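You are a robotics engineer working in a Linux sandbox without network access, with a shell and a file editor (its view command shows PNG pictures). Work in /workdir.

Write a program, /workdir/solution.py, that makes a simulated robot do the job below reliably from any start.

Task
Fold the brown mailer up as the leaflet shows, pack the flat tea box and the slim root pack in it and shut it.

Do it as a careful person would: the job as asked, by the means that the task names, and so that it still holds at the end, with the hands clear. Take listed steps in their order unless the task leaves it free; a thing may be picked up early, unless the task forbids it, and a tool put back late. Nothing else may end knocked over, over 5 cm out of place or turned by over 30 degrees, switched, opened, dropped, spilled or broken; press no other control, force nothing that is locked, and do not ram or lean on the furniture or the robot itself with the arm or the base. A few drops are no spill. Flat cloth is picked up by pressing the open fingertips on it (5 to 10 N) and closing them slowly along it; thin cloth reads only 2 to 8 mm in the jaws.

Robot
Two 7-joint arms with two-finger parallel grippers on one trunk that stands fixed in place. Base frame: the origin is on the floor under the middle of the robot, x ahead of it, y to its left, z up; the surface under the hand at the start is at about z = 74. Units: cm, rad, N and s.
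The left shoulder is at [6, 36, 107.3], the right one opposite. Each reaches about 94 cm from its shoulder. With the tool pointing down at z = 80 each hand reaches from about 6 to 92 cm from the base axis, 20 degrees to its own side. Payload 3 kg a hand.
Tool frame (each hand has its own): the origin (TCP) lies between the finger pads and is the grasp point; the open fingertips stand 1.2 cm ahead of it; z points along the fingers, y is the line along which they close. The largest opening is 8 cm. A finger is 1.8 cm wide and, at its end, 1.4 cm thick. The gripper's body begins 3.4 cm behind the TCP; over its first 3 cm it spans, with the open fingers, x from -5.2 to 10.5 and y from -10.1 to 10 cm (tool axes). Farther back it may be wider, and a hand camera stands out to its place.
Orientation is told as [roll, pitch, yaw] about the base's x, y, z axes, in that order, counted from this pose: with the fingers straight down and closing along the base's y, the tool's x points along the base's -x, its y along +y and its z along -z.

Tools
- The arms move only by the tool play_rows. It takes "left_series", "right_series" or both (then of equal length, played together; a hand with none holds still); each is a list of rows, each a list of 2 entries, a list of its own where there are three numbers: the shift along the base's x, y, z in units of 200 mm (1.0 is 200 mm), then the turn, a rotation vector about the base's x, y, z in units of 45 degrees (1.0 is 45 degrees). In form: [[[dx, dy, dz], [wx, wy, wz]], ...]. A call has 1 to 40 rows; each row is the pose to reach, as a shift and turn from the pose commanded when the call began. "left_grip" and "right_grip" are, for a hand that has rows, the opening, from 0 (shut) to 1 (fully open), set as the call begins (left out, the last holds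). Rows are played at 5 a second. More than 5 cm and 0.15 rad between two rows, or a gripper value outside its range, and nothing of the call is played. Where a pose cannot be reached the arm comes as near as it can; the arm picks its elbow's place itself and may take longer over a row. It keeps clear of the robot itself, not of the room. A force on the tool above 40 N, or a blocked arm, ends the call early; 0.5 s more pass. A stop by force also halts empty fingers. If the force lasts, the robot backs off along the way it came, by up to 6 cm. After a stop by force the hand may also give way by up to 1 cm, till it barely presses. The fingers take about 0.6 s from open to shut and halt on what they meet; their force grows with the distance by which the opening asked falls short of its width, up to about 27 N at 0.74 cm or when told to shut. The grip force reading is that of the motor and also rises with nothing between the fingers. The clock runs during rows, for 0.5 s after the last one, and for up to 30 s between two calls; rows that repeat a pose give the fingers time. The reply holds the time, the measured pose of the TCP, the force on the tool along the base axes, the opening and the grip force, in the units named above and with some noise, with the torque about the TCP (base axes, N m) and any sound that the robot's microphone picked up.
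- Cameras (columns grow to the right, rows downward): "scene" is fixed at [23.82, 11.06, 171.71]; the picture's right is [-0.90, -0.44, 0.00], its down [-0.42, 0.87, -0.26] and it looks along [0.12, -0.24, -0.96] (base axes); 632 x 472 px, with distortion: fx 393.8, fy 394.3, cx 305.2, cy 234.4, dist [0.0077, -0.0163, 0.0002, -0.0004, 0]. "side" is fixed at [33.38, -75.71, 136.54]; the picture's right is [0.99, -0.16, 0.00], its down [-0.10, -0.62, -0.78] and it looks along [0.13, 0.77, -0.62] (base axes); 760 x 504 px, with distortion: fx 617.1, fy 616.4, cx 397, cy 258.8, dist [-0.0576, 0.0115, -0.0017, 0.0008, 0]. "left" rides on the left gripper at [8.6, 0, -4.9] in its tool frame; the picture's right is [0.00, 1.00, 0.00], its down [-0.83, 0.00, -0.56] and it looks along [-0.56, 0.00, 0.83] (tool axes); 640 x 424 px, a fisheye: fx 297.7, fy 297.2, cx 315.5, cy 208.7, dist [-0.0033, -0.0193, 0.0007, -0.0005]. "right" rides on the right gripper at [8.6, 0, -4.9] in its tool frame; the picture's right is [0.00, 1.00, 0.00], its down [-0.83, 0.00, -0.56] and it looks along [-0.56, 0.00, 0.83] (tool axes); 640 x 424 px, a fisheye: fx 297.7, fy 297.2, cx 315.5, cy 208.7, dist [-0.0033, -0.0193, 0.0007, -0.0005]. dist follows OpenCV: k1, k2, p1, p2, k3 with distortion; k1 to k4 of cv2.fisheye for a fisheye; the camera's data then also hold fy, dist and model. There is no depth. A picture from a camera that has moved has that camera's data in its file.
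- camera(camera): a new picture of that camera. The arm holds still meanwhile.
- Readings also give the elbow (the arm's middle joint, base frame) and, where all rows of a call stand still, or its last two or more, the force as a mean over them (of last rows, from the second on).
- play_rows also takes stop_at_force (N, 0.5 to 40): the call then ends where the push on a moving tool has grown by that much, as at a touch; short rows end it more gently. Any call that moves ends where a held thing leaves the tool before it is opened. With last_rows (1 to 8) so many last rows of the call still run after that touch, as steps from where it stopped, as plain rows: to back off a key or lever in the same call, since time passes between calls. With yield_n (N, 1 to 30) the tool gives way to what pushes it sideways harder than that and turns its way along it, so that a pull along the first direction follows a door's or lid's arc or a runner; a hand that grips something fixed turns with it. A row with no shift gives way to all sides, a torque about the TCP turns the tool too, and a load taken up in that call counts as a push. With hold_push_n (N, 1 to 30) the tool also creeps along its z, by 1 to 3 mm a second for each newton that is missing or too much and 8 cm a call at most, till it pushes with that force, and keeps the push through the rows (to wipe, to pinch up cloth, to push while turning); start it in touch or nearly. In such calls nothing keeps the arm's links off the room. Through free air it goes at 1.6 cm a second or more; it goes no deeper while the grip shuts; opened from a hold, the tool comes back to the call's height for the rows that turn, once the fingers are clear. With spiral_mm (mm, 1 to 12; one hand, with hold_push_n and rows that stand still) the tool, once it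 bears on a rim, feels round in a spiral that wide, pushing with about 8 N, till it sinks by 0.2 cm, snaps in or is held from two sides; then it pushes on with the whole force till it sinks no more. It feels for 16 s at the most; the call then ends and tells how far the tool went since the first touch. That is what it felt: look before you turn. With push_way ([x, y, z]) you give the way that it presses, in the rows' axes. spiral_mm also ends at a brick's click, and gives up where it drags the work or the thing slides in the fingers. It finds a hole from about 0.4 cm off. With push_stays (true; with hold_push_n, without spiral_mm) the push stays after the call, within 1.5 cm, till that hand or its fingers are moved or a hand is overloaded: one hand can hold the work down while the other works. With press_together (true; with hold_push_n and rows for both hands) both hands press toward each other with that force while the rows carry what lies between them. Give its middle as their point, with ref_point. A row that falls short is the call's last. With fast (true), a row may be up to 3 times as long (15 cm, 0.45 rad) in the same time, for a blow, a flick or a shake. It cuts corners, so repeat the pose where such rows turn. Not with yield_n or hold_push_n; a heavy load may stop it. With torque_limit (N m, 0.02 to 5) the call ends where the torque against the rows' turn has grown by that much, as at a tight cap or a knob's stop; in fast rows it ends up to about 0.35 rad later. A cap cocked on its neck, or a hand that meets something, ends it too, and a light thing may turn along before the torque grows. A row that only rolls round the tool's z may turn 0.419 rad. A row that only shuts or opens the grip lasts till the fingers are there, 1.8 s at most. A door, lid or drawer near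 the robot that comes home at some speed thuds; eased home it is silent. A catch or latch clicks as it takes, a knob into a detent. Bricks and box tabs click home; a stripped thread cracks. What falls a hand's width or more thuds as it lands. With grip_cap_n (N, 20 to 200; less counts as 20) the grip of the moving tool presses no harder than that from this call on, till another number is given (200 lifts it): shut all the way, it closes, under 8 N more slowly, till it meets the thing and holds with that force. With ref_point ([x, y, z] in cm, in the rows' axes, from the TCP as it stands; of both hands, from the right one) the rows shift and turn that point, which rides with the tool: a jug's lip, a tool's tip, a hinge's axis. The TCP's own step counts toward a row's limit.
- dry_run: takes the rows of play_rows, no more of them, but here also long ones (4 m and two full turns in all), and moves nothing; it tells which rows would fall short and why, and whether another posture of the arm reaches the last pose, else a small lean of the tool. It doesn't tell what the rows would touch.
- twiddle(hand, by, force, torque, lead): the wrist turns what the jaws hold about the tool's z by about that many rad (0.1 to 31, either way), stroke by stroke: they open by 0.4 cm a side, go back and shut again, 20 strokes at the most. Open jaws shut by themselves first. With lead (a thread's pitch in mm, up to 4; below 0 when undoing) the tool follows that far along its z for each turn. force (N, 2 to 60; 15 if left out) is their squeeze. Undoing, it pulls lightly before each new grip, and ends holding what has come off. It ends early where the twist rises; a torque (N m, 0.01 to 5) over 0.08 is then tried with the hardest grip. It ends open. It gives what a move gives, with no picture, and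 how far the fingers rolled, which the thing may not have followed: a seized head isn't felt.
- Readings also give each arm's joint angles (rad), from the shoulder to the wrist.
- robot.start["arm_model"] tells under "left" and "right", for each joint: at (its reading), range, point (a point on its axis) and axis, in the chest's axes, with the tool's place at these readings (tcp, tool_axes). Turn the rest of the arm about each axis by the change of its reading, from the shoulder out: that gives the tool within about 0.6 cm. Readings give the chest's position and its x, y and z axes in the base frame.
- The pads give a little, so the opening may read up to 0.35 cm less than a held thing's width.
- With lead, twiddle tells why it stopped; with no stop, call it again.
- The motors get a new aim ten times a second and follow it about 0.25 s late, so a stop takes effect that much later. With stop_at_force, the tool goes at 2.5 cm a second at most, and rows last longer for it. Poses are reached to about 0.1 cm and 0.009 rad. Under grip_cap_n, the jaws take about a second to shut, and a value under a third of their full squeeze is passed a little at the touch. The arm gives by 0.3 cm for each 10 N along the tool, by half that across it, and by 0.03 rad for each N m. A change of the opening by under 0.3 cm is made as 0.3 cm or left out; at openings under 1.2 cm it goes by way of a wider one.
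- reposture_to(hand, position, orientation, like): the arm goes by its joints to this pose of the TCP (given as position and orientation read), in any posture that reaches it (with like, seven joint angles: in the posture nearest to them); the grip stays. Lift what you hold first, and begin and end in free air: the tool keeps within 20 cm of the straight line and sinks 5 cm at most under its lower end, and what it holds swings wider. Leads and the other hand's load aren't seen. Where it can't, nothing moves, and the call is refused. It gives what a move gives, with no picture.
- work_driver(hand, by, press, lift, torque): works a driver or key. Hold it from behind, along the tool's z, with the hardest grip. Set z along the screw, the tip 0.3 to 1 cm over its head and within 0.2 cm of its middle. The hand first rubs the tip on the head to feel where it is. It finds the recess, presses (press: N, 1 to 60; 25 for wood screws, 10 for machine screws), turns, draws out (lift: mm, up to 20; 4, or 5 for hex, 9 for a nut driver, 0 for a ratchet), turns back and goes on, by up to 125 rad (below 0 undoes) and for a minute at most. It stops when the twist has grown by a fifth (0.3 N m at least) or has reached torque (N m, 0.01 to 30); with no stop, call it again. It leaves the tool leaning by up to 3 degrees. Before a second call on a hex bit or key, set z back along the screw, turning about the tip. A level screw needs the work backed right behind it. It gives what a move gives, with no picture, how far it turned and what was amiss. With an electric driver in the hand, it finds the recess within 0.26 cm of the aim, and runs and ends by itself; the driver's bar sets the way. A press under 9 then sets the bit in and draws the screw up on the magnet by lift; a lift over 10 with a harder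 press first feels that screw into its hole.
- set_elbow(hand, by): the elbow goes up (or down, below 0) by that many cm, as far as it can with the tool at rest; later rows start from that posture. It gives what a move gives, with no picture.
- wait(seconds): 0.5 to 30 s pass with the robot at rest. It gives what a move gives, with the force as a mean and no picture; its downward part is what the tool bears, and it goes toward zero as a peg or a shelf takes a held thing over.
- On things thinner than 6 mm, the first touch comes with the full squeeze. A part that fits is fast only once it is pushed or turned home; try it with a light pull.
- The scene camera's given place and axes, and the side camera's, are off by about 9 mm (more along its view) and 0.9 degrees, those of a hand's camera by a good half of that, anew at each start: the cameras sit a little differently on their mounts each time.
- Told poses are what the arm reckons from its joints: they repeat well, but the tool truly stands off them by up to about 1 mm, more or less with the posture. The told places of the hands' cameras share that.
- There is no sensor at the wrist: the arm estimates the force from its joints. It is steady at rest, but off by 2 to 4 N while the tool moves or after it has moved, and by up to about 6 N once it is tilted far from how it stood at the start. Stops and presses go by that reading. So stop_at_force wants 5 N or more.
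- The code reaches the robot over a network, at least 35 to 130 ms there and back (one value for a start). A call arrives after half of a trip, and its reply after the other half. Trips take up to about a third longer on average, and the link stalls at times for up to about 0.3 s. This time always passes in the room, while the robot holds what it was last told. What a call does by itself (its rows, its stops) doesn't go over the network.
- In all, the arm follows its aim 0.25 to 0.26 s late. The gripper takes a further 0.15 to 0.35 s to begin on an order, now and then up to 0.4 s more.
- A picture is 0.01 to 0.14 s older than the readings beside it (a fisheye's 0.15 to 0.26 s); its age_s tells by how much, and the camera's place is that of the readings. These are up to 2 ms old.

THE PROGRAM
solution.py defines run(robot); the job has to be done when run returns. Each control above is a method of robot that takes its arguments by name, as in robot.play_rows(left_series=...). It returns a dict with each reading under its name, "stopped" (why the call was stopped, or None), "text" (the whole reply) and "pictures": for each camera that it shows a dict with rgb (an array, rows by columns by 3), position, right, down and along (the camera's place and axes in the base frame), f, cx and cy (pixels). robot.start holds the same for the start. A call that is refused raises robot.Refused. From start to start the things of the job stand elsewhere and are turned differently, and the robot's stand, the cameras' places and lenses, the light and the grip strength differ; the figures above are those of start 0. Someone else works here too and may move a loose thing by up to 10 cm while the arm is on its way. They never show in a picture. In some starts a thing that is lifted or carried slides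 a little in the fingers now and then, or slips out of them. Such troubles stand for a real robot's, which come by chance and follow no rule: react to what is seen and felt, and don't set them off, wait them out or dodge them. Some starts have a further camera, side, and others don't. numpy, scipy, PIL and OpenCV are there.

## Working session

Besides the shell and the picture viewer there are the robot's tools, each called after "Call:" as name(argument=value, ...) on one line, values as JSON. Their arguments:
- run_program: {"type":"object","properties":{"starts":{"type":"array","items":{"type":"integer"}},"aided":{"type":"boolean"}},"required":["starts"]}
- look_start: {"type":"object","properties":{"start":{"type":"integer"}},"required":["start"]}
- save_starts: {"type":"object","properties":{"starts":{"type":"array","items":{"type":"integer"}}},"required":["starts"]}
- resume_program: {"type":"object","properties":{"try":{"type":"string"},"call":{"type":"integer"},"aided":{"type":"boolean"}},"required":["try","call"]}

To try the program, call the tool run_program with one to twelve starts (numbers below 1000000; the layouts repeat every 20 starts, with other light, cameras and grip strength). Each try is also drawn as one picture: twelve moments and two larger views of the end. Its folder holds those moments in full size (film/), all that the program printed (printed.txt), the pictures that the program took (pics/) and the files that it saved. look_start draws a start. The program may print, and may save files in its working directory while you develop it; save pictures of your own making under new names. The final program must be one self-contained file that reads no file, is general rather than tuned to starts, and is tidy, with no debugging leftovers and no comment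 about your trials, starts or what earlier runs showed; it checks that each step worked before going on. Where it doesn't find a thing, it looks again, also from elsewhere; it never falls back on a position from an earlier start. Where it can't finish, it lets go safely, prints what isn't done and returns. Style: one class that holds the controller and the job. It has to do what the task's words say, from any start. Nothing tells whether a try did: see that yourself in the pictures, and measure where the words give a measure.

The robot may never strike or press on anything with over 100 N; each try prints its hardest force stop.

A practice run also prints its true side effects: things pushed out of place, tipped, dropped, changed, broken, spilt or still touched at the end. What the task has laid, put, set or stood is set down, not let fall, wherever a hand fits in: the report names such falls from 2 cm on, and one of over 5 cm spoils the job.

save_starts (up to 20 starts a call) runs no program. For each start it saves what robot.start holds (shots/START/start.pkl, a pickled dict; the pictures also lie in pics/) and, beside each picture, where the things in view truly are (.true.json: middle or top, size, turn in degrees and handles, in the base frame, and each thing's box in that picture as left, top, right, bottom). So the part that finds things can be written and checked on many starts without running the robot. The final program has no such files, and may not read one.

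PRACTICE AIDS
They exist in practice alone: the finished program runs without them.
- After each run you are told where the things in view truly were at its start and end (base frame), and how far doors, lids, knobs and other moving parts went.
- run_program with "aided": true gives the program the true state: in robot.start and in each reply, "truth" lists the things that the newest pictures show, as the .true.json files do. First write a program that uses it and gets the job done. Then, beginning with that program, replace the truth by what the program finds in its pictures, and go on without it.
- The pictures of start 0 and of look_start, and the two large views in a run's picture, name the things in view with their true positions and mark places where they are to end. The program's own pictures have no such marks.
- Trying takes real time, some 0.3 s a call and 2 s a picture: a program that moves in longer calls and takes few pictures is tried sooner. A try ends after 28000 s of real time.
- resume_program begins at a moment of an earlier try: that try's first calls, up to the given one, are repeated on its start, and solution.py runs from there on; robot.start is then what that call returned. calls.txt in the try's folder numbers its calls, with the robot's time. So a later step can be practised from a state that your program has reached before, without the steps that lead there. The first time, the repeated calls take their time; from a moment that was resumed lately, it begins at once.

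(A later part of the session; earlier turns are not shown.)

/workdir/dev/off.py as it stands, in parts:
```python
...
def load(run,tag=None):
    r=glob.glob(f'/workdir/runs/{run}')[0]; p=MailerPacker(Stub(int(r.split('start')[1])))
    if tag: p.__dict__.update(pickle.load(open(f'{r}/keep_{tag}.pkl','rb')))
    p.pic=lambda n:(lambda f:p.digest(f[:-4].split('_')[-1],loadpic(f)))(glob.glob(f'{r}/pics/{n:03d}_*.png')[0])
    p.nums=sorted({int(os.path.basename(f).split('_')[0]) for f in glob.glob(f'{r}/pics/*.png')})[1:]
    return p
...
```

```bash
cd /workdir && cat mk.py dev/debug.py dev/t2.py dev/t3.py dev/ed.py dev/off.py
```

```text
#!/usr/bin/env python3
"""mk.py [trial.py [RUN tag N]] : no args = final program"""
import sys,glob
s=''.join(open(f).read() for f in sorted(glob.glob('/workdir/src/*.py')))
a=sys.argv[1:]
if a:
    s+=open('/workdir/dev/debug.py').read()+open(a[0]).read()
    s+='\nKEPT=%r\nN0=%s\n'%((open(glob.glob(f'/workdir/runs/{a[1]}*/**/keep_{a[2]}.pkl',recursive=True)[0],'rb').read(),a[3]) if len(a)>1 else (None,0))
open('/workdir/solution.py','w').write(s); compile(s,'s','exec')


import pickle, traceback
np.set_printoptions(precision=2, suppress=True, linewidth=200)
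class Spy:
    def __init__(s, r): s.r = r; s.log = []; s.start = r.start; s.Refused = r.Refused; s.truth = {}; s.n = 0
    def __getattr__(s, k):
        def f(**a):
            o = getattr(s.r, k)(**a); s.n += 1
            for t in o.get('truth') or []: s.truth[t['name'].replace('brown mailer ', '')] = t
            if 'left_joint angles' in o and k != 'dry_run':
                s.log.append({'n': s.n, **{q: v for q, v in o.items() if q not in ('pictures', 'truth', 'text')}})
                e = [l[:150] for l in o['text'].split('\n') if not l.startswith(('left_', 'right_', 'chest', 't:', 'left joints', 'right joints')) and 'as much as was asked' not in l and 'stops so far' not in l]
                if e: print('  >>', s.n, o['t'], e)
            return o
        return f
AB = {'front wall': 'f', 'back wall': 'b', 'lid': 'l', 'tuck flap': 't'}
for _s in SIDES:
    for _k, _a in (('front ear', 'fe'), ('back ear', 'be'), ('outer wall', 'o'), ('wall top', 'p'), ('inner wall', 'i'), ('lid wing', 'w')): AB[f'{_s} {_k}'] = _s[0].upper() + _a
class Debug(MailerPacker):
    quiet = ()
    def __init__(s, robot):
        super().__init__(Spy(robot)); s.shown = {}
    def note(s, tag, *cams):
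        if s.quiet is True or tag in s.quiet: return
        for c in cams: s.robot.camera(camera=c)
        T, s.robot.truth = s.robot.truth, {}
        out = f"{s.robot.n} {tag}"; m = T.get('brown mailer')
        if m:
            e = apply(np.linalg.inv(s.box), m['centre']); out += f" e({e[0]:.2f},{e[1]:.2f},{wrap(m['yaw']-s.state['yaw']):.1f})" + (f" tilt{m['tilt']}" if m['tilt'] else '')
        for wall, key in (('back wall', 'back'), ('front wall', 'front')):
            kids = [k for k in T if k.endswith(key + ' ear')]
            if m and wall not in T and kids:
                st = {**s.state, 'x': m['centre'][0], 'y': m['centre'][1], 'yaw': m['yaw'], kids[0]: T[kids[0]]['now']}
                T[wall] = {'now': min(range(40, 110), key=lambda b: np.linalg.norm(apply(s.frames({**st, key: b})[kids[0]], [-2.75, 2.0, 0]) - T[kids[0]]['centre']))}
        for k, a in AB.items():
            if k in T and abs(T[k]['now'] - s.shown.get(k, 0)) > 1.5: s.shown[k] = T[k]['now']; out += f" {a}{T[k]['now']:.0f}"
        for h in SIDES:
            F = s.box[:3, :3].T @ s.reading[h + '_contact_force']
            if np.linalg.norm(F) > 6.5: out += f" F{h[0]}({F[0]:.0f},{F[1]:.0f},{F[2]:.0f})"
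        print(out)
    def keep(s, tag=''):
        print('KEEP', tag, s.robot.n, s.reading['t'])
        pickle.dump({k: v for k, v in s.__dict__.items() if k not in ('robot', 'rim', 'reading')}, open(f'keep_{tag}.pkl', 'wb'))
def run(robot):
    if KEPT: robot.start = {**robot.start, **robot.wait(seconds=0.5)}
    d = Debug(robot)
    if KEPT: d.__dict__.update(pickle.loads(KEPT)); d.robot.n = N0 + 1
    try: trial(d)
    except Exception: print("EXC", [f"{f.name}:{f.lineno}" for f in traceback.extract_tb(__import__("sys").exc_info()[2])[2:]], traceback.format_exc().split("\n")[-2][:200])
    pickle.dump(d.robot.log, open('log.pkl', 'wb'))
STAGES=[('survey',),('bring_to_edge',),('fold_front',),('fold_back',),('turn_square',),('first_side',),('second_side',),('pack','root pack',3.9),('pack','tea box',4.15),('overview',),('wing','right'),('wing','left'),('shut',)]
def trial(d):
    for i,(k,*a) in enumerate(STAGES):
        if i<getattr(d,'done',0): continue
        getattr(d,k)(*a); d.done=i+1; d.keep(str(i))
def trial(d):
    h='left'; o='right'; d.aim[h]=d.pose(h)
    def finger(y, z): return d.at(h, (7.9, y, z), 0, lean=5, tool=(0, 0, TIP))
    def span(y, z, ahead): return d.at(o, (5, y, z + 0.17), 0, ahead, 27, tool=(0, 0, TIP))
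    N=lambda t:d.note(t,h,o,'scene')
    d.go(h, d.at(h, (13, 2, 15), 0, lean=5), finger(4.2, 12), finger(4.2, 6.3), grip=0); N('0')
    d.go(h, finger(4.2, 5.6), finger(2.8, 5.5), finger(1.7, 5.4), step=0.3); N('drag')
    d.go(o, d.wall_grip(o, 83)); d.let_go(o, 2, 4); d.settle(o, span(-0.5, 6.8, 3), grip=8); N('off')
    d.go(o, span(-0.5, 6.2, 3),step=.2); N('s1')
    d.go(o, span(0.3, 6.2, 3),step=.2); N('s2')
    d.go(o, span(0.3, 5.5, 1.2), step=0.2); N('s3')
    d.go(h, finger(2.2, 7), finger(2.6, 12)); N('span')
    d.go(o, rest=8); N('8s')
    d.go(o, grip=7.5, rest=1); N('7.5'); print(d.width(o),d.reading[o+'_ft_torque'])
    d.go(o, grip=7, rest=1); N('7'); print(d.width(o))
    d.roll_wall(h); N('end')
import os; os.chdir('/workdir')
A,B,C,D,F=['src/'+f for f in ('a_head.py','b_motion.py','c_vision.py','d_job.py','e_top.py')]
def sub(f,a,b,n=1):
    s=open(f).read(); assert s.count(a)==n or (n==0 and a in s),(f,s.count(a),a); open(f,'w').write(s.replace(a,b))
def cut(f,a,b,new):
    s=open(f).read(); i=s.index(a); j=s.index(b,i+1) if b else len(s); open(f,'w').write(s[:i]+new+s[j:])
import sys,time,glob,os; sys.path.insert(0,'/workdir/dev')
from geo import pickle,truth,Image,loadpic
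exec(''.join(open(f).read() for f in sorted(glob.glob('/workdir/src/*.py'))))
np.set_printoptions(precision=2,suppress=True,linewidth=200)
class Stub:
    Refused=KeyError
    def __init__(s,n): s.start=pickle.load(open(f'/workdir/shots/{n%20}/start.pkl','rb'))
def load(run,tag=None):
    r=glob.glob(f'/workdir/runs/{run}')[0]; p=MailerPacker(Stub(int(r.split('start')[1])))
    if tag: p.__dict__.update(pickle.load(open(f'{r}/keep_{tag}.pkl','rb')))
    p.pic=lambda n:(lambda f:p.digest(f[:-4].split('_')[-1],loadpic(f)))(glob.glob(f'{r}/pics/{n:03d}_*.png')[0])
    p.nums=sorted({int(os.path.basename(f).split('_')[0]) for f in glob.glob(f'{r}/pics/*.png')})[1:]
    return p
def show(ims,n=2):
    ims=[np.uint8(np.clip(i,0,255)) for i in ims]; ims=[np.dstack([i]*3) if i.ndim==2 else i for i in ims]
    h=max(i.shape[0] for i in ims); w=max(i.shape[1] for i in ims)
    M=np.zeros((h*((len(ims)+n-1)//n),w*min(n,len(ims)),3),np.uint8)
    for k,i in enumerate(ims): M[k//n*h:k//n*h+i.shape[0],k%n*w:k%n*w+i.shape[1]]=i
    Image.fromarray(M).save('/workdir/v/m.png')
def overlay(p,v):
    im=np.array(v['rgb']).copy()
    for r in p.rims(): cv2.polylines(im,[np.rint(p.project(v,r[:,:,0].mean(1))*8).astype(np.int32,order='C')],True,(0,0,255),1,cv2.LINE_AA,3)
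    return im
```

```bash
cd /workdir && ls runs | tail -12 && cat runs/051_start7/printed.txt | cut -c1-200 | head -70; cat runs/053*/printed.txt | cut -c1-200; cat dev/ops.py | head -150
```

```text
047_start3
048_start14
048_start15
048_start19
049_start18
049_start5
049_start7
050_start18
051_start18
051_start7
052_start7
053_start7
KEEP 0 25 47.8
34 overview 0.000  e(0.04,-0.05,0.2)
off goal [ 0.22 -0.03  0.44]
KEEP 1 34 66.3
43 wedged e(0.04,0.05,0.2) f54 Fl(-4,-2,25)
45 front 28 e(0.04,0.05,0.2) f139 Lfe-9 Rfe-9 Fl(-3,-2,25) Fr(-2,-5,8)
53 overview 0.000 80 e(-0.00,-0.05,0.5) f79 Lfe-1 Rfe-1
KEEP 2 53 112.1
61 offer e(-0.02,-0.18,0.4) tilt16 f52
66 creased e(0.06,-0.88,0.4) tilt35 f88 b-7 l-94 t126
75 driven e(0.04,0.13,0.4) f79 b140 l-110 t46 Lbe-11 Rbe-11 Fl(0,7,4) Fr(-1,-1,28)
87 overview 0.000 80 74 -69 70 e(0.01,-0.04,0.3) b75 l-70 t70 Lbe-1 Rbe-1
KEEP 3 87 195.8
93 square e(-0.01,0.15,0.4) tilt1 f87 b72
95 fit e(-0.04,0.04,0.3) tilt1
KEEP 4 95 212.7
98 ear e(-0.04,-0.06,0.3) Lfe145
100 rest e(-0.14,-0.06,0.3) tilt1 Lfe82
103 ear e(0.06,-0.06,-0.7) tilt1 b77 Lbe133
105 rest e(-0.04,-0.06,-0.7) tilt1 b68 Lbe75
108 tipped e(0.26,-0.06,0.3) tilt14 f78 Ro3 Rp3 Ri3
112 hem e(-0.14,0.14,-0.7) tilt2 f85 Lo14 Lp13 Li26 Ro1 Rp1 Ri1 Fr(-6,3,5)
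114 up e(-0.03,0.24,-1.7) tilt2 Lfe89 Lbe89 Lo88 Lp-3 Li1 Fr(0,3,12)
119 rest e(-0.14,-0.06,-0.7) tilt1 f88 Lfe83 Lbe75 Lo46 Lp1 Li10
123 drag e(0.06,-0.06,0.3) b85 Lbe77 Lo36
131 span e(0.06,0.04,-0.7) l-77 Fr(1,2,12)
134 over e(0.06,0.04,-0.7) Lfe90 Lbe90 Lo90 Lp69 Li19 Fr(1,1,13)
136 down e(0.06,0.04,-0.7) Lp95 Li43 Fr(2,-0,12)
  >> 139 298.6 ['stopped in row 4 (left hand): the held thing left the tool; the commanded pose is now the measured one']
140 closed False e(0.06,0.04,0.3) b79 Lp70 Li108
142 home False e(0.06,0.04,0.3) f86 Fl(-3,-3,14)
153 overview 0.000 78 -74 70 88 e(-0.05,0.03,0.0)
KEEP 5 153 319.4
159 ear e(-0.06,-0.27,0.0) f89 l-76 Lbe88 Lo86 Lp57 Li83 Rfe136
161 rest e(-0.06,-0.17,0.0) Rfe76
164 ear e(-0.16,-0.16,0.0) Rbe136
166 rest e(-0.06,-0.17,0.0) Rbe76
169 tipped e(-0.46,-0.16,0.0) tilt15
173 hem e(0.14,-0.17,0.0) tilt1 Lp58 Li81 Ro14 Rp13 Ri25
175 up e(0.04,-0.17,0.0) tilt2 Rfe89 Rbe89 Ro89 Rp-3 Ri1 Fl(-3,1,14)
180 rest e(0.04,-0.17,0.0) tilt1 Rfe84 Rbe76 Ro47 Rp1 Ri9
183 over e(-0.25,-0.06,0.0) Rfe90 Rbe90 Ro90 Rp66 Ri19
185 down e(-0.06,-0.17,0.0) Rp71 Ri70
189 closed False e(-0.06,-0.17,0.0) Ri108
191 home False e(-0.06,-0.17,0.0) Fr(1,-0,12)
203 overview 0.000 75 -73 69 49 e(-0.12,-0.01,0.1) f80 b76 l-74 Lfe82 Lbe75 Lo51 Lp51 Li64 Rfe77 Rbe76 Ro50 Rp38 Ri62
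KEEP 6 203 413.2
207 overview 0.000  e(-0.12,-0.02,0.1)
root pack [42.25 33.5 ] 0.94634974 0.944462
215 low 0.0 0.0 e(-0.12,-0.02,0.1)
KEEP 7 217 440.9
222 overview 0.000  e(-0.13,-0.01,0.1)
tea box [44. 32.] 0.8017142 0.7799935
230 low 4.54 4.56 e(-0.33,0.08,0.1) Lo49 Fl(-2,1,9)
KEEP 8 232 471.2
238 overview 0.000  e(-0.09,-0.03,-0.3) Lp49
KEEP 9 238 478.7
  >> 240 485.2 ['stopped in row 4 (left hand): the force on the tool passed its limit at 46 N (the readings are from after the stop); the commanded pose is now the mea']
EXC ['wing:772', 'take_hold:537', 'go:179', 'move:174'] RuntimeError: an arm was held up
124 0 e(-0.14,-0.06,-0.7) tilt1 b68 Lfe83 Lbe75 Lo46 Li10
128 drag e(-0.04,-0.16,0.3) b89 Lbe76 Lo21
135 off e(-0.04,-0.16,0.3) f80 Fl(-1,2,7)
139 s1 e(-0.04,-0.16,0.3) Fl(-1,2,7)
143 s2 e(-0.04,-0.16,0.3) f87 Lo23 Fl(-1,3,7)
147 s3 e(-0.04,-0.16,0.3) Fl(-1,2,7) Fr(-1,2,12)
151 span e(-0.04,-0.16,0.3) l-86 Lbe78 Fr(-1,2,12)
156 8s e(-0.04,-0.16,0.3) Lbe80 Fr(-1,2,12)
160 7.5 e(-0.04,-0.26,0.3) f92 Fr(-2,2,12)
7.53 [-0.13, -0.07, 0.15]
164 7 e(-0.04,-0.26,0.3) b92 l-89 Lo5 Fr(-1,1,12)
7.1
167 over e(-0.04,-0.26,0.3) Lbe83 Fr(-2,1,13)
169 down e(-0.04,-0.26,0.3) Lfe85 Lbe85 Lo9 Fr(-1,0,12)
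173 closed False e(-0.04,-0.26,0.3) Lfe87 Lo16 Fr(-1,1,12)
175 home False e(-0.04,-0.26,0.3) Fr(-1,1,13)
180 end e(-0.04,-0.26,0.3) f93 Fr(-2,1,12)
def cs(a): return np.cos(np.radians(a)),np.sin(np.radians(a))
class Ops:
    def __init__(s,d): s.d=d
    def fw(s,f,side=-1,x=4.5,lean=20,r=3.9):
        d=s.d; c,n=cs(f)
        return d.W(side*x,-4.66-r*c,.15+r*n),d.O(0 if side>0 else 180,90-f,side*lean)
    def ear(s,e,w,side=1,z=2.0):
        lean=np.interp(e,[35,60,90],[28,15,5]); d=s.d; R=d.O(0 if side>0 else 180,0,side*lean); c,n=cs(e)
        r=np.interp(e,[0,45,90,140],[3.2,2.7,2.8,3.3]); k=.15+1.4*abs(c)
        y=4.66+(.05 if w<0 else .4)
        return d.W(side*(7.48+r*c+k*n),w*(y-r*n+k*c),z)-1.22*R[:,2]+.9*R[:,0],R
    def inner(s,x,z,lam,g,side=1):
        d=s.d; R=d.O(-90,0,side*lam); c,n=cs(lam); k=g/2+1.4
        return d.W(side*(x+k*c),0,z-k*n)-1.22*R[:,2],R
    def outer(s,x,z,lam,g,side=1):
        d=s.d; R=d.O(-90,0,side*lam); c,n=cs(lam); k=-g/2
        return d.W(side*(x+k*c),0,z-k*n)-1.22*R[:,2],R
    def rolled(s,pose,a,side,piv):
        d=s.d; c=d.W(-side*piv,0,0); Q=d.M@ry(-side*a)@d.M.T
        return c+Q@(pose[0]-c),Q@pose[1]
    def pin(s,o,p,i,side=1,at=3.9):
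        d=s.d; e=lambda a:V(side*cs(a)[0],0,cs(a)[1])
        return d.W(*(V(side*7.84,0,.15)+5.69*e(o)+.69*e(o+p)+at*e(o+p+i))),d.O(-90,0,side*(90-o-p-i))
    def crease(s,side,hold,rep,piv=20):
        d=s.d; h,o=('right','left') if side>0 else ('left','right'); g=5; A=440/(20+piv)
        U=lambda x,z,l=50,g=g:s.outer(x,z,l,g,side); P=lambda *a:s.pin(*a,side=side)
        def move(st,grip=None,dz=0,**kw):
            d.path({h:[s.rolled(q,a*A,side,piv) for q,a in st],o:[s.rolled((hold[0]-V(0,0,dz),hold[1]),a*A,side,piv) for q,a in st]},{} if grip is None else {h:grip},**kw)
        move([(U(23,9,38),0),(U(23,5,42),.5),(U(22,-1.5),1)],g); rep('roll')
        move([(U(18.3,-1.3),1),(U(16.9,.9),.9),(U(16.2,2.5),.75)],v=1,hold=1); rep('hem')
        move([(P(5,22,13),.75)],0,v=.5,hold=3); rep('pinch'); print(d.s[h+'_width'])
        move([(P(12,28,15),0)],v=1,hold=1); rep('12')
        for a in ((22,24,12),(35,18,10),(50,12,8),(70,5,5),(91,-3,0)):
            move([(P(*a),0)],dz=.3,v=1,hold=1); rep(a)
        d.r.wait(seconds=4)
        move([(P(70,5,3),0),(P(50,10,5),0)],hold=1); d.go(h,grip=4,hold=3); d.path({h:[back(P(50,10,5),4.5)]}); rep('rest')
    def drag(s,side,rep):
        d=s.d; h='right' if side>0 else 'left'; R=d.O(0 if side>0 else 180,0,5*side)
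        tip=lambda x,y,z:(d.W(side*x,y,z)-1.22*R[:,2],R)
        d.path({h:[tip(13,2,14),tip(7.9,3.6,12)]},{h:0})
        d.path({h:[tip(7.9,3.6,6.3)]},v=2)
        d.path({h:[tip(7.9,3.6,5.6),tip(7.9,2.6,5.5),tip(7.9,1.8,5.45)]},v=.3); rep('drag')
        o='left' if side>0 else 'right'; H=lambda y,z,t=0:(d.W(-side*5,y,z+.17)-1.22*d.O(180 if side>0 else 0,t,-side*27)[:,2],d.O(180 if side>0 else 0,t,-side*27))
        d.path({o:[s.fw(83,-side)]}); d.go(o,grip=2,hold=3); d.path({o:[back(s.fw(83,-side),4)]}); rep('let')
        d.path({o:[H(-.5,6.8,3)]},{o:8},hold=2)
        d.path({o:[H(-.5,6.2,3),H(.3,6.2,3)]},v=.2); rep('fw'); print(d.M.T@d.F(o))
        d.path({o:[H(.3,5.5,1.2)]},v=.2); rep('both'); print(d.M.T@d.F(o),d.M.T@V(*d.s[o+'_ft_torque']))
        d.path({h:[tip(7.9,2.2,7),tip(8,2.6,12)]})
    def roll(s,side,rep):
        d=s.d; h='right' if side>0 else 'left'; g=4
        U=lambda x,z,l,g=g:s.outer(x,z,l,g,side)
        d.path({h:[U(23,12,25),U(24,3.2,30)]},{h:g}); rep('start')
        d.path({h:[U(19,3.2,33),U(14,4.2,38),U(11.5,4.6,38),U(9.5,4.6,38),U(8.25,3.8,38)]},v=1,hold=1); rep('over')
        d.path({h:[U(8.1,3.2,16),U(8.1,2.2,6)]},v=.5,hold=1); rep('down')
        d.path({h:[U(8.05,2,0,2.2)]},{h:2.2},hold=1); rep('g2')
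        for g in (1.6,1.15):
            d.path({h:[U(8.03,2,0,g)]},{h:g},hold=3); rep(g); print(d.s[h+'_width'])
        for z in (1.5,1.3,1.1):
            d.path({h:[U(8.03,z,0,1.15)]},hold=1); rep(z)
        d.go(h,grip=3.5,hold=3); d.go(h,d=V(0,0,8)); rep('done')
    def ears(s,side,rep):
        d=s.d; h='right' if side>0 else 'left'
        for w in (-1,1):
            ear=lambda e:s.ear(e,w,side)
            p,R=ear(0); p=p+d.M@V(0,w*1.6,0); q=p+d.M@V(3*side,0,0)
            d.path({h:[(q+V(0,0,9),R),(q,R),(p,R)]+[ear(e) for e in range(0,61,15)]},{h:0},v=2)
            d.path({h:[ear(e) for e in range(70,141,10)]},hold=2); d.r.wait(seconds=4); rep('e140')
            d.path({h:[ear(e) for e in (120,105,90,70)]+[(ear(70)[0]+d.M@V(3*side,0,0),R)]},hold=2); rep('rest')
    def lidframe(s,pose,gam):
        d=s.d; Q=d.M@rx(gam)@d.M.T
        return d.W(0,4.7,5.83)+Q@(pose[0]-d.o),Q@pose[1]
    def wing(s,side,rep,top=155):
        d=s.d; h='right' if side>0 else 'left'
        def P(w,gam,tx=0,at=3.7,off=(0,0)):
            c,n=cs(w); return s.lidframe((d.W(side*(6.7+at*c+off[0]),5.2,at*n+off[1]),d.O(-90,0,side*(90-w))@ry(-tx)),gam)
        def U(w,lam,g,at=3.0,gam=-39,tx=20):
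            c,n=cs(w); R=d.O(-90,0,side*lam)@ry(-tx)
            p=d.W(side*(6.7+at*c+.15*n),5.0,at*n-.15*c)-1.22*R[:,2]+side*g/2*R[:,1]-.9*R[:,0]
            return s.lidframe((p,R),gam)
        d.path({h:[P(55,6,off=(7,8)),P(50,6,off=(6,-1.8)),P(45,6,off=(.5,-1.8))]},{h:5},v=2); rep('in')
        d.path({h:[P(45,3)]},{h:0},hold=4); rep('pinch'); print(d.s[h+'_width'])
        d.path({h:[P(60,0,5),P(80,0,10),P(95,-10,15),P(105,-25,20),P(108,-38,20)]},v=1,hold=1); rep('down')
        d.path({h:[U(108,-18,2)]},{h:2},hold=3); rep('open')
        d.path({h:[U(110,0,4)]},{h:4},hold=2); rep('open2')
        for w,lam in ((120,15),(135,20),(145,20),(top,20)):
            d.path({h:[U(w,lam,4)]},v=.5,hold=1); rep(w)
        d.r.wait(seconds=4)
        d.path({h:[U(130,20,4),U(130,20,4,gam=-20,tx=10),U(120,20,4,gam=0,tx=0),U(100,20,4,gam=12,tx=0),U(70,20,4,gam=10,tx=0)]},v=1,hold=1); rep('rest')
        d.path({h:[back(d.cmd[h],6)]})
    def rimpress(s,side=-1):
        d=s.d; h='right' if side>0 else 'left'; R=d.O(0 if side>0 else 180,0,45*side)
        P=lambda z:(d.W(side*7.75,-2.5,z)-1.22*R[:,2]-.9*R[:,0],R)
        d.path({h:[back(P(10),5),P(7)]},{h:0}); d.path({h:[P(5.55)]},v=.3,hold=1); print(d.M.T@d.F(h))
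    def flip(s,rep):
        d=s.d
        def P(gam,out=0):
            lean=np.interp(gam,[70,115],[25,0]); R=d.O(-90,-lean); c,n=cs(gam)
            p=d.W(4,4.7+(9.15+out)*c,5.83+(9.15+out)*n)+2*R[:,2] if gam<60 else d.W(4,4.7+7*c+.15*n,5.83+7*n-.15*c)
            return p-1.22*R[:,2]-.9*R[:,0],R
        d.path({'right':[back(P(5,2.5),10),P(5,2.5)]},{'right':0}); rep('behind')
        for a in ((5,20,35),(50,65,80),(95,110),(120,128),(135,)):
            d.path({'right':[P(g) for g in a]},v=1,hold=1); rep(a)
        d.r.wait(seconds=4)
        d.path({'right':[P(120),P(105),back(P(105),6)]},v=1); rep('rest')
    def shut(s,rep):
        d=s.d
        def P(al,t,a,b):
            C=V(4.68-8.97*cs(al)[0],5.83+8.97*cs(al)[1]); u=V(*cs(-al)); v=V(*cs(180-al+t))
            B=C+a*u+.15*V(-u[1],u[0]); F=C+b*v+.15*V(v[1],-v[0]); e=B-F
            R=d.O(0,np.degrees(np.arctan2(e[1],e[0])),10)
            return (d.W(2.5,*(B+F)/2)-1.22*R[:,2]-.9*R[:,0],R),np.linalg.norm(e)
        q,g=P(66,72,2.3,3); d.path({'right':[back(q,4)]},{'right':g+1}); d.path({'right':[q]},v=1,hold=1); rep('on')
        for w in ((56,80,2.4,3),(50,95,2.6,2.9),(46,106,2.8,2.8),(42,115,3.1,2.7),(33,117,3.6,2.6),(24,112,4.2,2.3)):
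            q,g=P(*w); d.path({'right':[q]},{'right':g},v=.4,hold=2); rep(w)
        R=d.O(0,0,10); B=lambda y,z:(d.W(1,y-3,z)-1.22*R[:,2]-.9*R[:,0],R)
        d.path({'right':[B(.3,7.7)]},{'right':6},v=.3,hold=2); rep('wide')
        for y,z in ((0,7),(-1,6.5),(-2.5,6.2),(-3,6),(-3,5.8),(-3,5.5)):
            d.path({'right':[B(y,z)]},v=.4,hold=1); rep((y,z))
            if z==7: d.path({'left':[back(d.cmd['left'],8)]})
        d.go('right',d=V(0,0,1),v=.3); d.go('right',d=V(0,0,9)); rep('free')
```

View /workdir/start0/pics/000_scene.png

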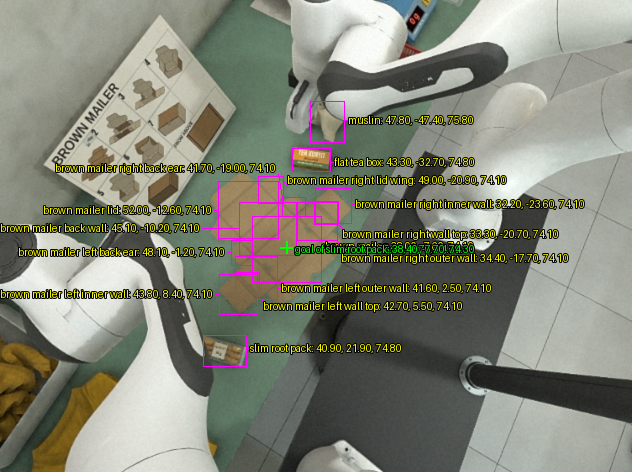

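```bash
cd /workdir && ls runs/053_start7 runs/053_start7/pics | grep -v json | tr '\n' ' '; cat dev/mont.py; cat runs/053_start7/calls.txt | tail -70 | cut -c1-110 | grep -v camera
```

```text
runs/053_start7: calls.txt film film.png log.pkl pics printed.txt solution.py  runs/053_start7/pics: 150_scene.png 153_left.png 154_right.png 155_scene.png 157_left.png 158_right.png 159_scene.png 164_left.png 165_right.png 166_scene.png 168_left.png 169_right.png 170_scene.png 172_left.png 173_right.png 174_scene.png 176_left.png 177_right.png 178_scene.png 180_left.png 181_right.png 182_scene.png 185_left.png 186_right.png 187_scene.png 189_left.png 190_right.png 191_scene.png 193_left.png 194_right.png 195_scene.png 198_left.png 200_left.png 204_left.png 207_left.png 210_left.png 211_right.png 212_scene.png import sys,glob
from PIL import Image
run=glob.glob('/workdir/runs/'+sys.argv[1]+'*')[0]; ims=[]
for a in sys.argv[2:]:
    n,*c=a.split(':'); im=Image.open(sorted(glob.glob(f'{run}/pics/*{n}*.png')+glob.glob(f'{run}/film/{n}*.png')+glob.glob(f'{run}/{n}*.png'))[0]).convert('RGB')
    if c: im=im.crop(tuple(map(int,c[0].split(','))))
    k=400/im.height; ims.append(im.resize((int(im.width*k),400),Image.LANCZOS))
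n=3 if len(ims) in (3,5,6,9) else 2; w=max(i.width for i in ims)
M=Image.new('RGB',(w*min(n,len(ims)),400*((len(ims)+n-1)//n)))
for i,im in enumerate(ims): M.paste(im,(i%n*w,i//n*400))
M.save('/workdir/v/m.png')
111 251.8 s play_rows
113 259.9 s play_rows
115 261.8 s play_rows
116 263.8 s play_rows
117 265.0 s play_rows
120 266.5 s wait
121 270.8 s play_rows
125 274.3 s play_rows
129 275.8 s play_rows
130 277.8 s play_rows
131 278.9 s play_rows
132 280.5 s play_rows
136 282.2 s play_rows
140 284.2 s play_rows
144 286.1 s play_rows
148 287.8 s play_rows
152 297.1 s play_rows
153 297.9 s play_rows
157 300.7 s play_rows
161 303.4 s play_rows
165 308.6 s play_rows
166 312.8 s play_rows
168 315.1 s play_rows
170 316.7 s play_rows
171 318.2 s play_rows
172 319.6 s play_rows
174 322.2 s play_rows
176 324.4 s play_rows
177 325.7 s play_rows
```

```bash
cd /workdir && python3 dev/mont.py 053 150_scene:150,130,430,330 155_scene:150,130,430,330 159_scene:150,130,430,330 178_scene:150,130,430,330 182_scene:150,130,430,330 195_scene:150,130,430,330 153_left 157_left 180_left
```

```text
(no output)
```

View /workdir/v/m.png

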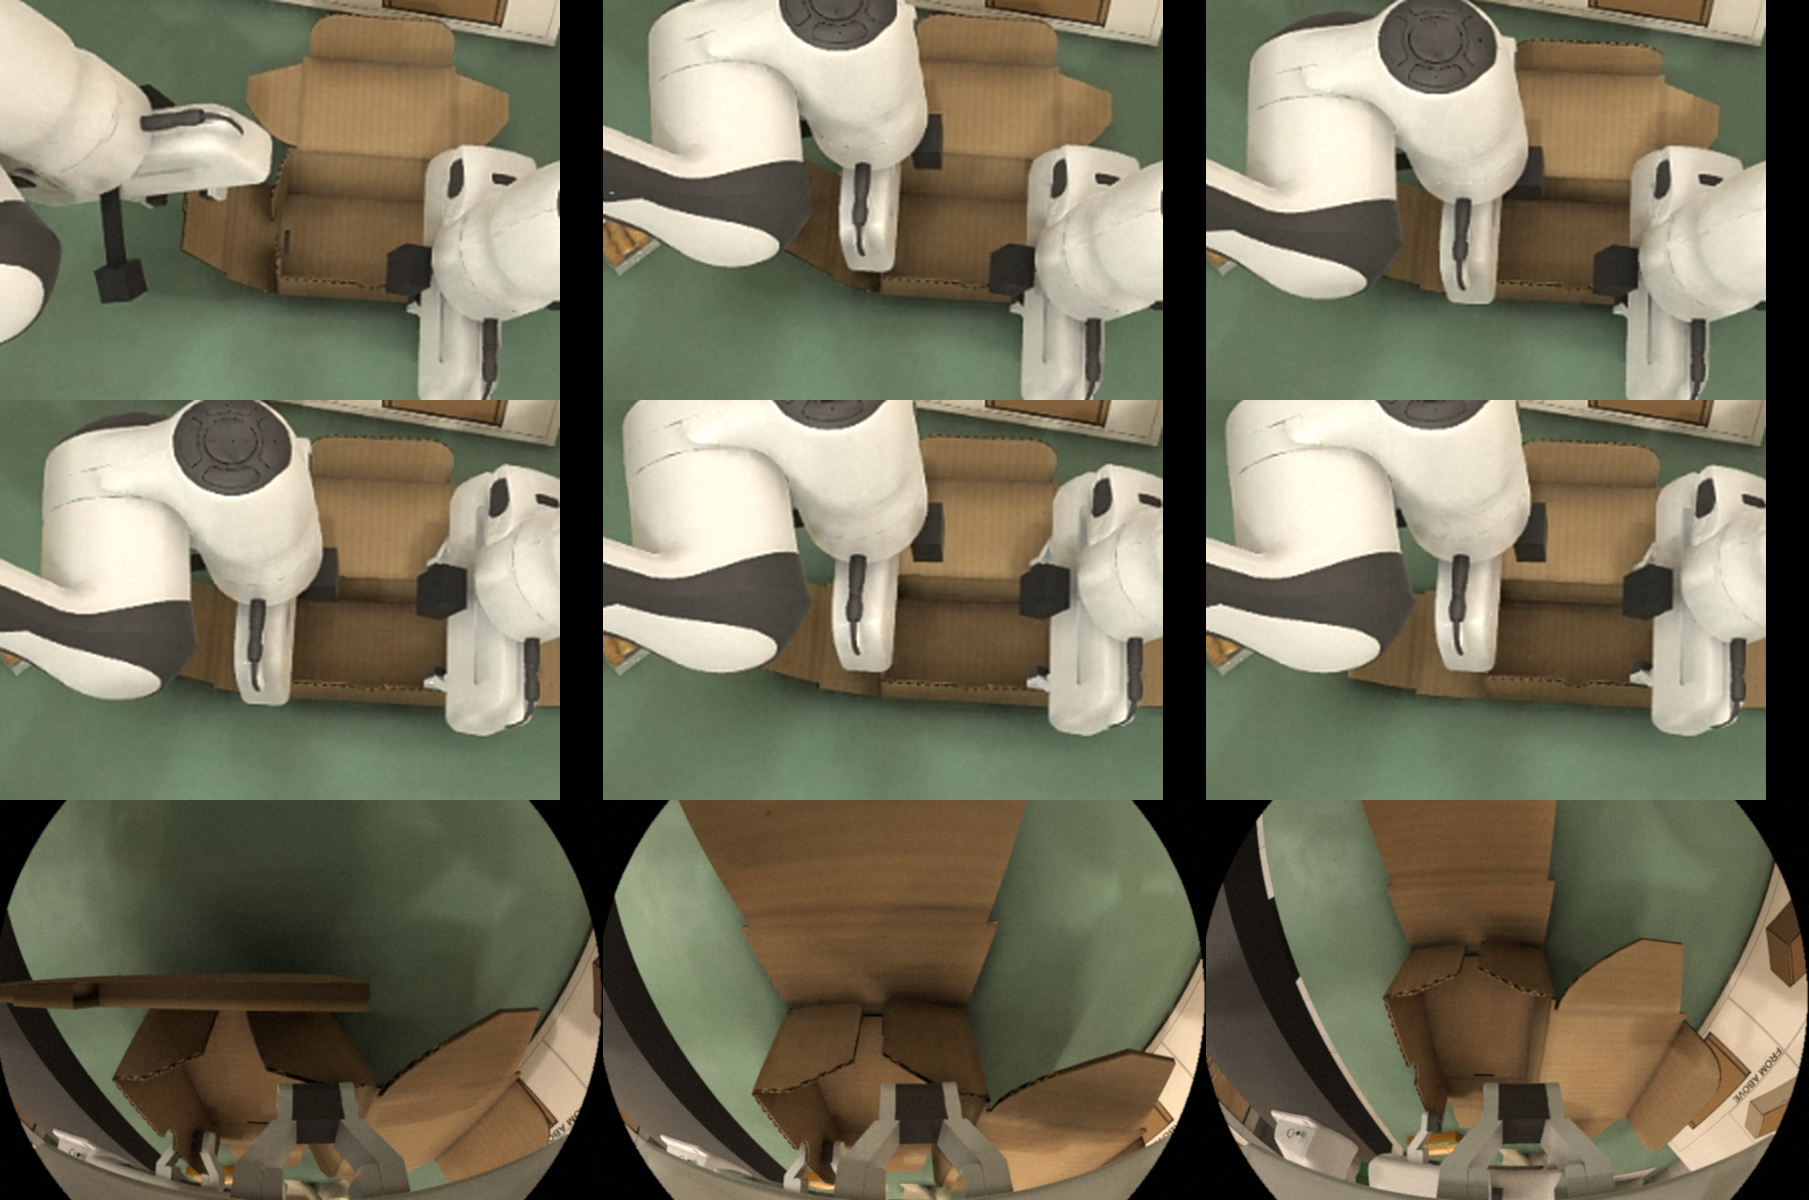

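```bash
cd /workdir
python3 -c "
import json
t=json.load(open('shots/0/pics/000_scene.true.json'))
t=t if isinstance(t,list) else t.get('things',t)
for x in t:
    if any(k in x['name'] for k in ('tea','root')) or x['name'] in('brown mailer','brown mailer lid','brown mailer left inner wall'): print(x)
"; cat dev/post.py | head -70
```

```text
{'name': 'brown mailer', 'centre': [38.0, -7.6, 74.1], 'size': [15.6, 9.3, 0.3], 'yaw': -110.0, 'tilt': 0, 'foot_top_z': [74.0, 74.3], 'box': [252, 216, 321, 282]}
{'name': 'flat tea box', 'centre': [43.3, -32.7, 74.8], 'size': [10.0, 5.0, 1.7], 'yaw': -162.0, 'tilt': 0, 'foot_top_z': [74.0, 75.7], 'box': [292, 148, 330, 171]}
{'name': 'slim root pack', 'centre': [40.9, 21.9, 74.8], 'size': [12.0, 4.6, 1.7], 'yaw': -169.0, 'tilt': 0, 'foot_top_z': [74.0, 75.7], 'box': [203, 335, 246, 366]}
{'name': 'brown mailer left inner wall', 'centre': [43.8, 8.4, 74.1], 'handles': [[44.4, 10.3, 74.1]], 'moves': 'turns', 'axis': [0.94, -0.34, 0.0], 'pivot': [42.8, 5.8, 74.1], 'now': -0.0, 'shut_open': [90.0, 0.0], 'box': [219, 274, 257, 314]}
{'name': 'brown mailer lid', 'centre': [52.0, -12.6, 74.1], 'moves': 'turns', 'axis': [-0.34, -0.94, 0.0], 'pivot': [47.7, -11.1, 74.1], 'now': -0.0, 'shut_open': [90.0, 0.0], 'box': [218, 181, 278, 238]}
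"""vectorised kinematic check. post.py [scan] [rand] [layouts]"""
import sys,os; os.environ['OMP_NUM_THREADS']='1'; sys.path.insert(0,'/workdir/dev')
import fake
from fake import *
SKIP=('f','move','go','settle','rise','back_off','both','bend','let_go','take_hold','press_down','pinch','approach','<genexpr>','<listcomp>','one','trial','<module>','attempt')
def label():
    f=sys._getframe(1); st=[]
    while f:
        if f.f_code.co_filename=='solution.py' and f.f_code.co_name not in SKIP: st.append(f'{f.f_code.co_name}:{f.f_lineno}')
        f=f.f_back
    return st[0] if not st[0].startswith(('park','overview')) else st[0].split(':')[0]+'@'+st[-1]
class Rec:
    Refused=KeyError
    def __init__(s,n):
        s.start=pickle.load(open(f'/workdir/shots/{n%20}/start.pkl','rb')); s.s=dict(s.start); s.s['text']='t: click'; s.bad=s.ev=[]
        s.cur={h:(np.array(s.s[h+'_position']),lib.R0) for h in SIDES}
    rows=Fake.rows; camera=Fake.camera; wait=Fake.wait
    def play_rows(s,**a):
        s.s=dict(s.s); s.s['stopped']='x' if 'stop_at_force' in a else None; lab=label()
        P={h:s.rows(h,a[h+'_series']) for h in SIDES if h+'_series' in a}; n=len(next(iter(P.values()))[0]); assert n<=40
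        M={h:R.as_matrix()@lib.R0 for h,(p,R) in P.items()}
        for i in range(n):
            if i and all(a[h+'_series'][i]==a[h+'_series'][i-1] for h in P): continue
            s.cur={**s.cur,**{h:(P[h][0][i],M[h][i]) for h in P}}; s.ev.append((lab,s.cur,{},tuple(P)))
        for h,(p,R) in P.items():
            s.s[h+'_position']=list(p[-1]+[0,0,.9*('stop_at_force' in a)]); s.s[h+'_orientation']=list(R[-1].as_euler('xyz'))
            if h+'_grip' in a: s.s[h+'_width']=4.7 if a.get('grip_cap_n')==20 else max(.29,a[h+'_grip']*8)
        s.s['t']=round(s.s['t']+.5+n*.2,1); return s.s
    def reposture_to(s,hand,position,orientation,like=None):
        s.cur={**s.cur,hand:(np.array(position),Rotation.from_euler('xyz',orientation).as_matrix()@lib.R0)}; s.ev.append((label(),s.cur,{hand:like},(hand,)))
        s.s={**s.s,hand+'_position':list(position),hand+'_orientation':list(orientation),'t':s.s['t']+4}; return s.s
    def dry_run(s,**a):
        h=list(a)[0][:-7]; p,R=s.rows(h,a[h+'_series']); H=HP@(R[-1].as_matrix()@lib.R0).T+p[-1]; w=p[-1]-(R[-1].as_matrix()@lib.R0)[:,2]*24
        return {h+' hand would fall short':((H[:,0]<16.5)&(H[:,2]<74.8)).any()}
fake.Fake=Rec
def fk(a,q):
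    R=np.tile(np.eye(3),(len(q),1,1)); t=np.zeros((len(q),3)); P=[];A=[]; d=q-a.q0; S=np.sin(d); C=1-np.cos(d)
    for i,(p,x) in enumerate(zip(a.pt,a.ax)):
        K=np.array([[0,-x[2],x[1]],[x[2],0,-x[0]],[-x[1],x[0],0]]); P.append(R@p+t); A.append(R@x)
        R=R@(np.eye(3)+S[:,i,None,None]*K+C[:,i,None,None]*(K@K)); t=P[-1]-R@p
    return R@a.tcp+t,R@a.R,np.stack(P,1),np.stack(A,1)
def ik(a,q,p,R,it):
    for i in range(it+1):
        x,X,P,A=fk(a,q); e=np.c_[(p-x)/30,Rotation.from_matrix(R@X.swapaxes(1,2)).as_rotvec() if it>5 else np.cross(X,R,axis=1).sum(2)/2]
        if i==it: break
        J=np.concatenate([np.cross(A,x[:,None]-P)/30,A],2)
        for k in range(2):
            dq=(J@np.linalg.solve(J.swapaxes(1,2)@J+1e-3*np.eye(6),e[...,None]))[...,0]
            lock=((q<=a.lo)&(dq<0))|((q>=a.hi)&(dq>0))
            if not lock.any(): break
            J=J*~lock[...,None]
        q=np.clip(q+dq*np.minimum(1,.3/(np.abs(dq).max(1,keepdims=True)+1e-9)),a.lo,a.hi)
    return q,30*(np.linalg.norm(e[:,:3],axis=1)+np.linalg.norm(e[:,3:],axis=1)),(x,X,P,A)
RAD=np.array([6.5]*8+[5.6]*4+[3.6]*6+[4.7]*4+[4.5]*3+[4.6]*5)
def bodies(a,x,R,P,A):
    P=P.swapaxes(0,1); A=A.swapaxes(0,1); d=A[4]; sg=A[5]*a.sg; z=R[...,2]; w=x-z*((x-P[4])*z).sum(1,keepdims=True); L=np.linspace
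    return np.concatenate([L(P[1],P[2],5),L(P[3]-6*A[3],P[3]+6*A[3],3),L(P[4]-38.4*d,P[4]-23*d,4),L(P[4]-20*d+4*sg,P[4]-5*d+9.5*sg,6),L(P[4]-sg,P[4]+8.8*sg,4),L(P[4],w,3),L(w-4*z,w+7*z,5)]).swapaxes(0,1)
ARM={h:kin.Arm(h) for h in SIDES}
for h,a in ARM.items():
    a.sg=np.sign(a.ax[5][1])*SIDES[h]; a.flip=np.sign(a.ax[4]@(a.pt[4]-a.pt[3]))
def swivel(a,q):
    x,X,P,A=a.fk(q); u=P[4]-P[1]; u/=np.linalg.norm(u); e=P[3]-P[1]; up=np.array([0,0,1.])-u[2]*u; up/=np.linalg.norm(up)
    return np.degrees(np.arctan2(e@np.cross(u,up),e@up))
def family(p,R,angles):
    a=ARM['right']; q,_=a.ik(np.array([-.9,-.45,.7,2.55,.4,.9,-1.8]),p,R,0,30); out=[]; prev=np.array([1,0,-1,0,0,0,0.])
    for t in angles:
        while swivel(a,q)<t:
            x,X,P,A=a.fk(q); n=np.linalg.svd(np.r_[np.cross(A,x-P).T/30,A.T])[2][-1]; n*=np.sign(swivel(a,q+.01*n)-swivel(a,q)); q,_=a.ik(q+.02*n,p,R,0,2)
        out.append(q)
    return np.array(out)
```

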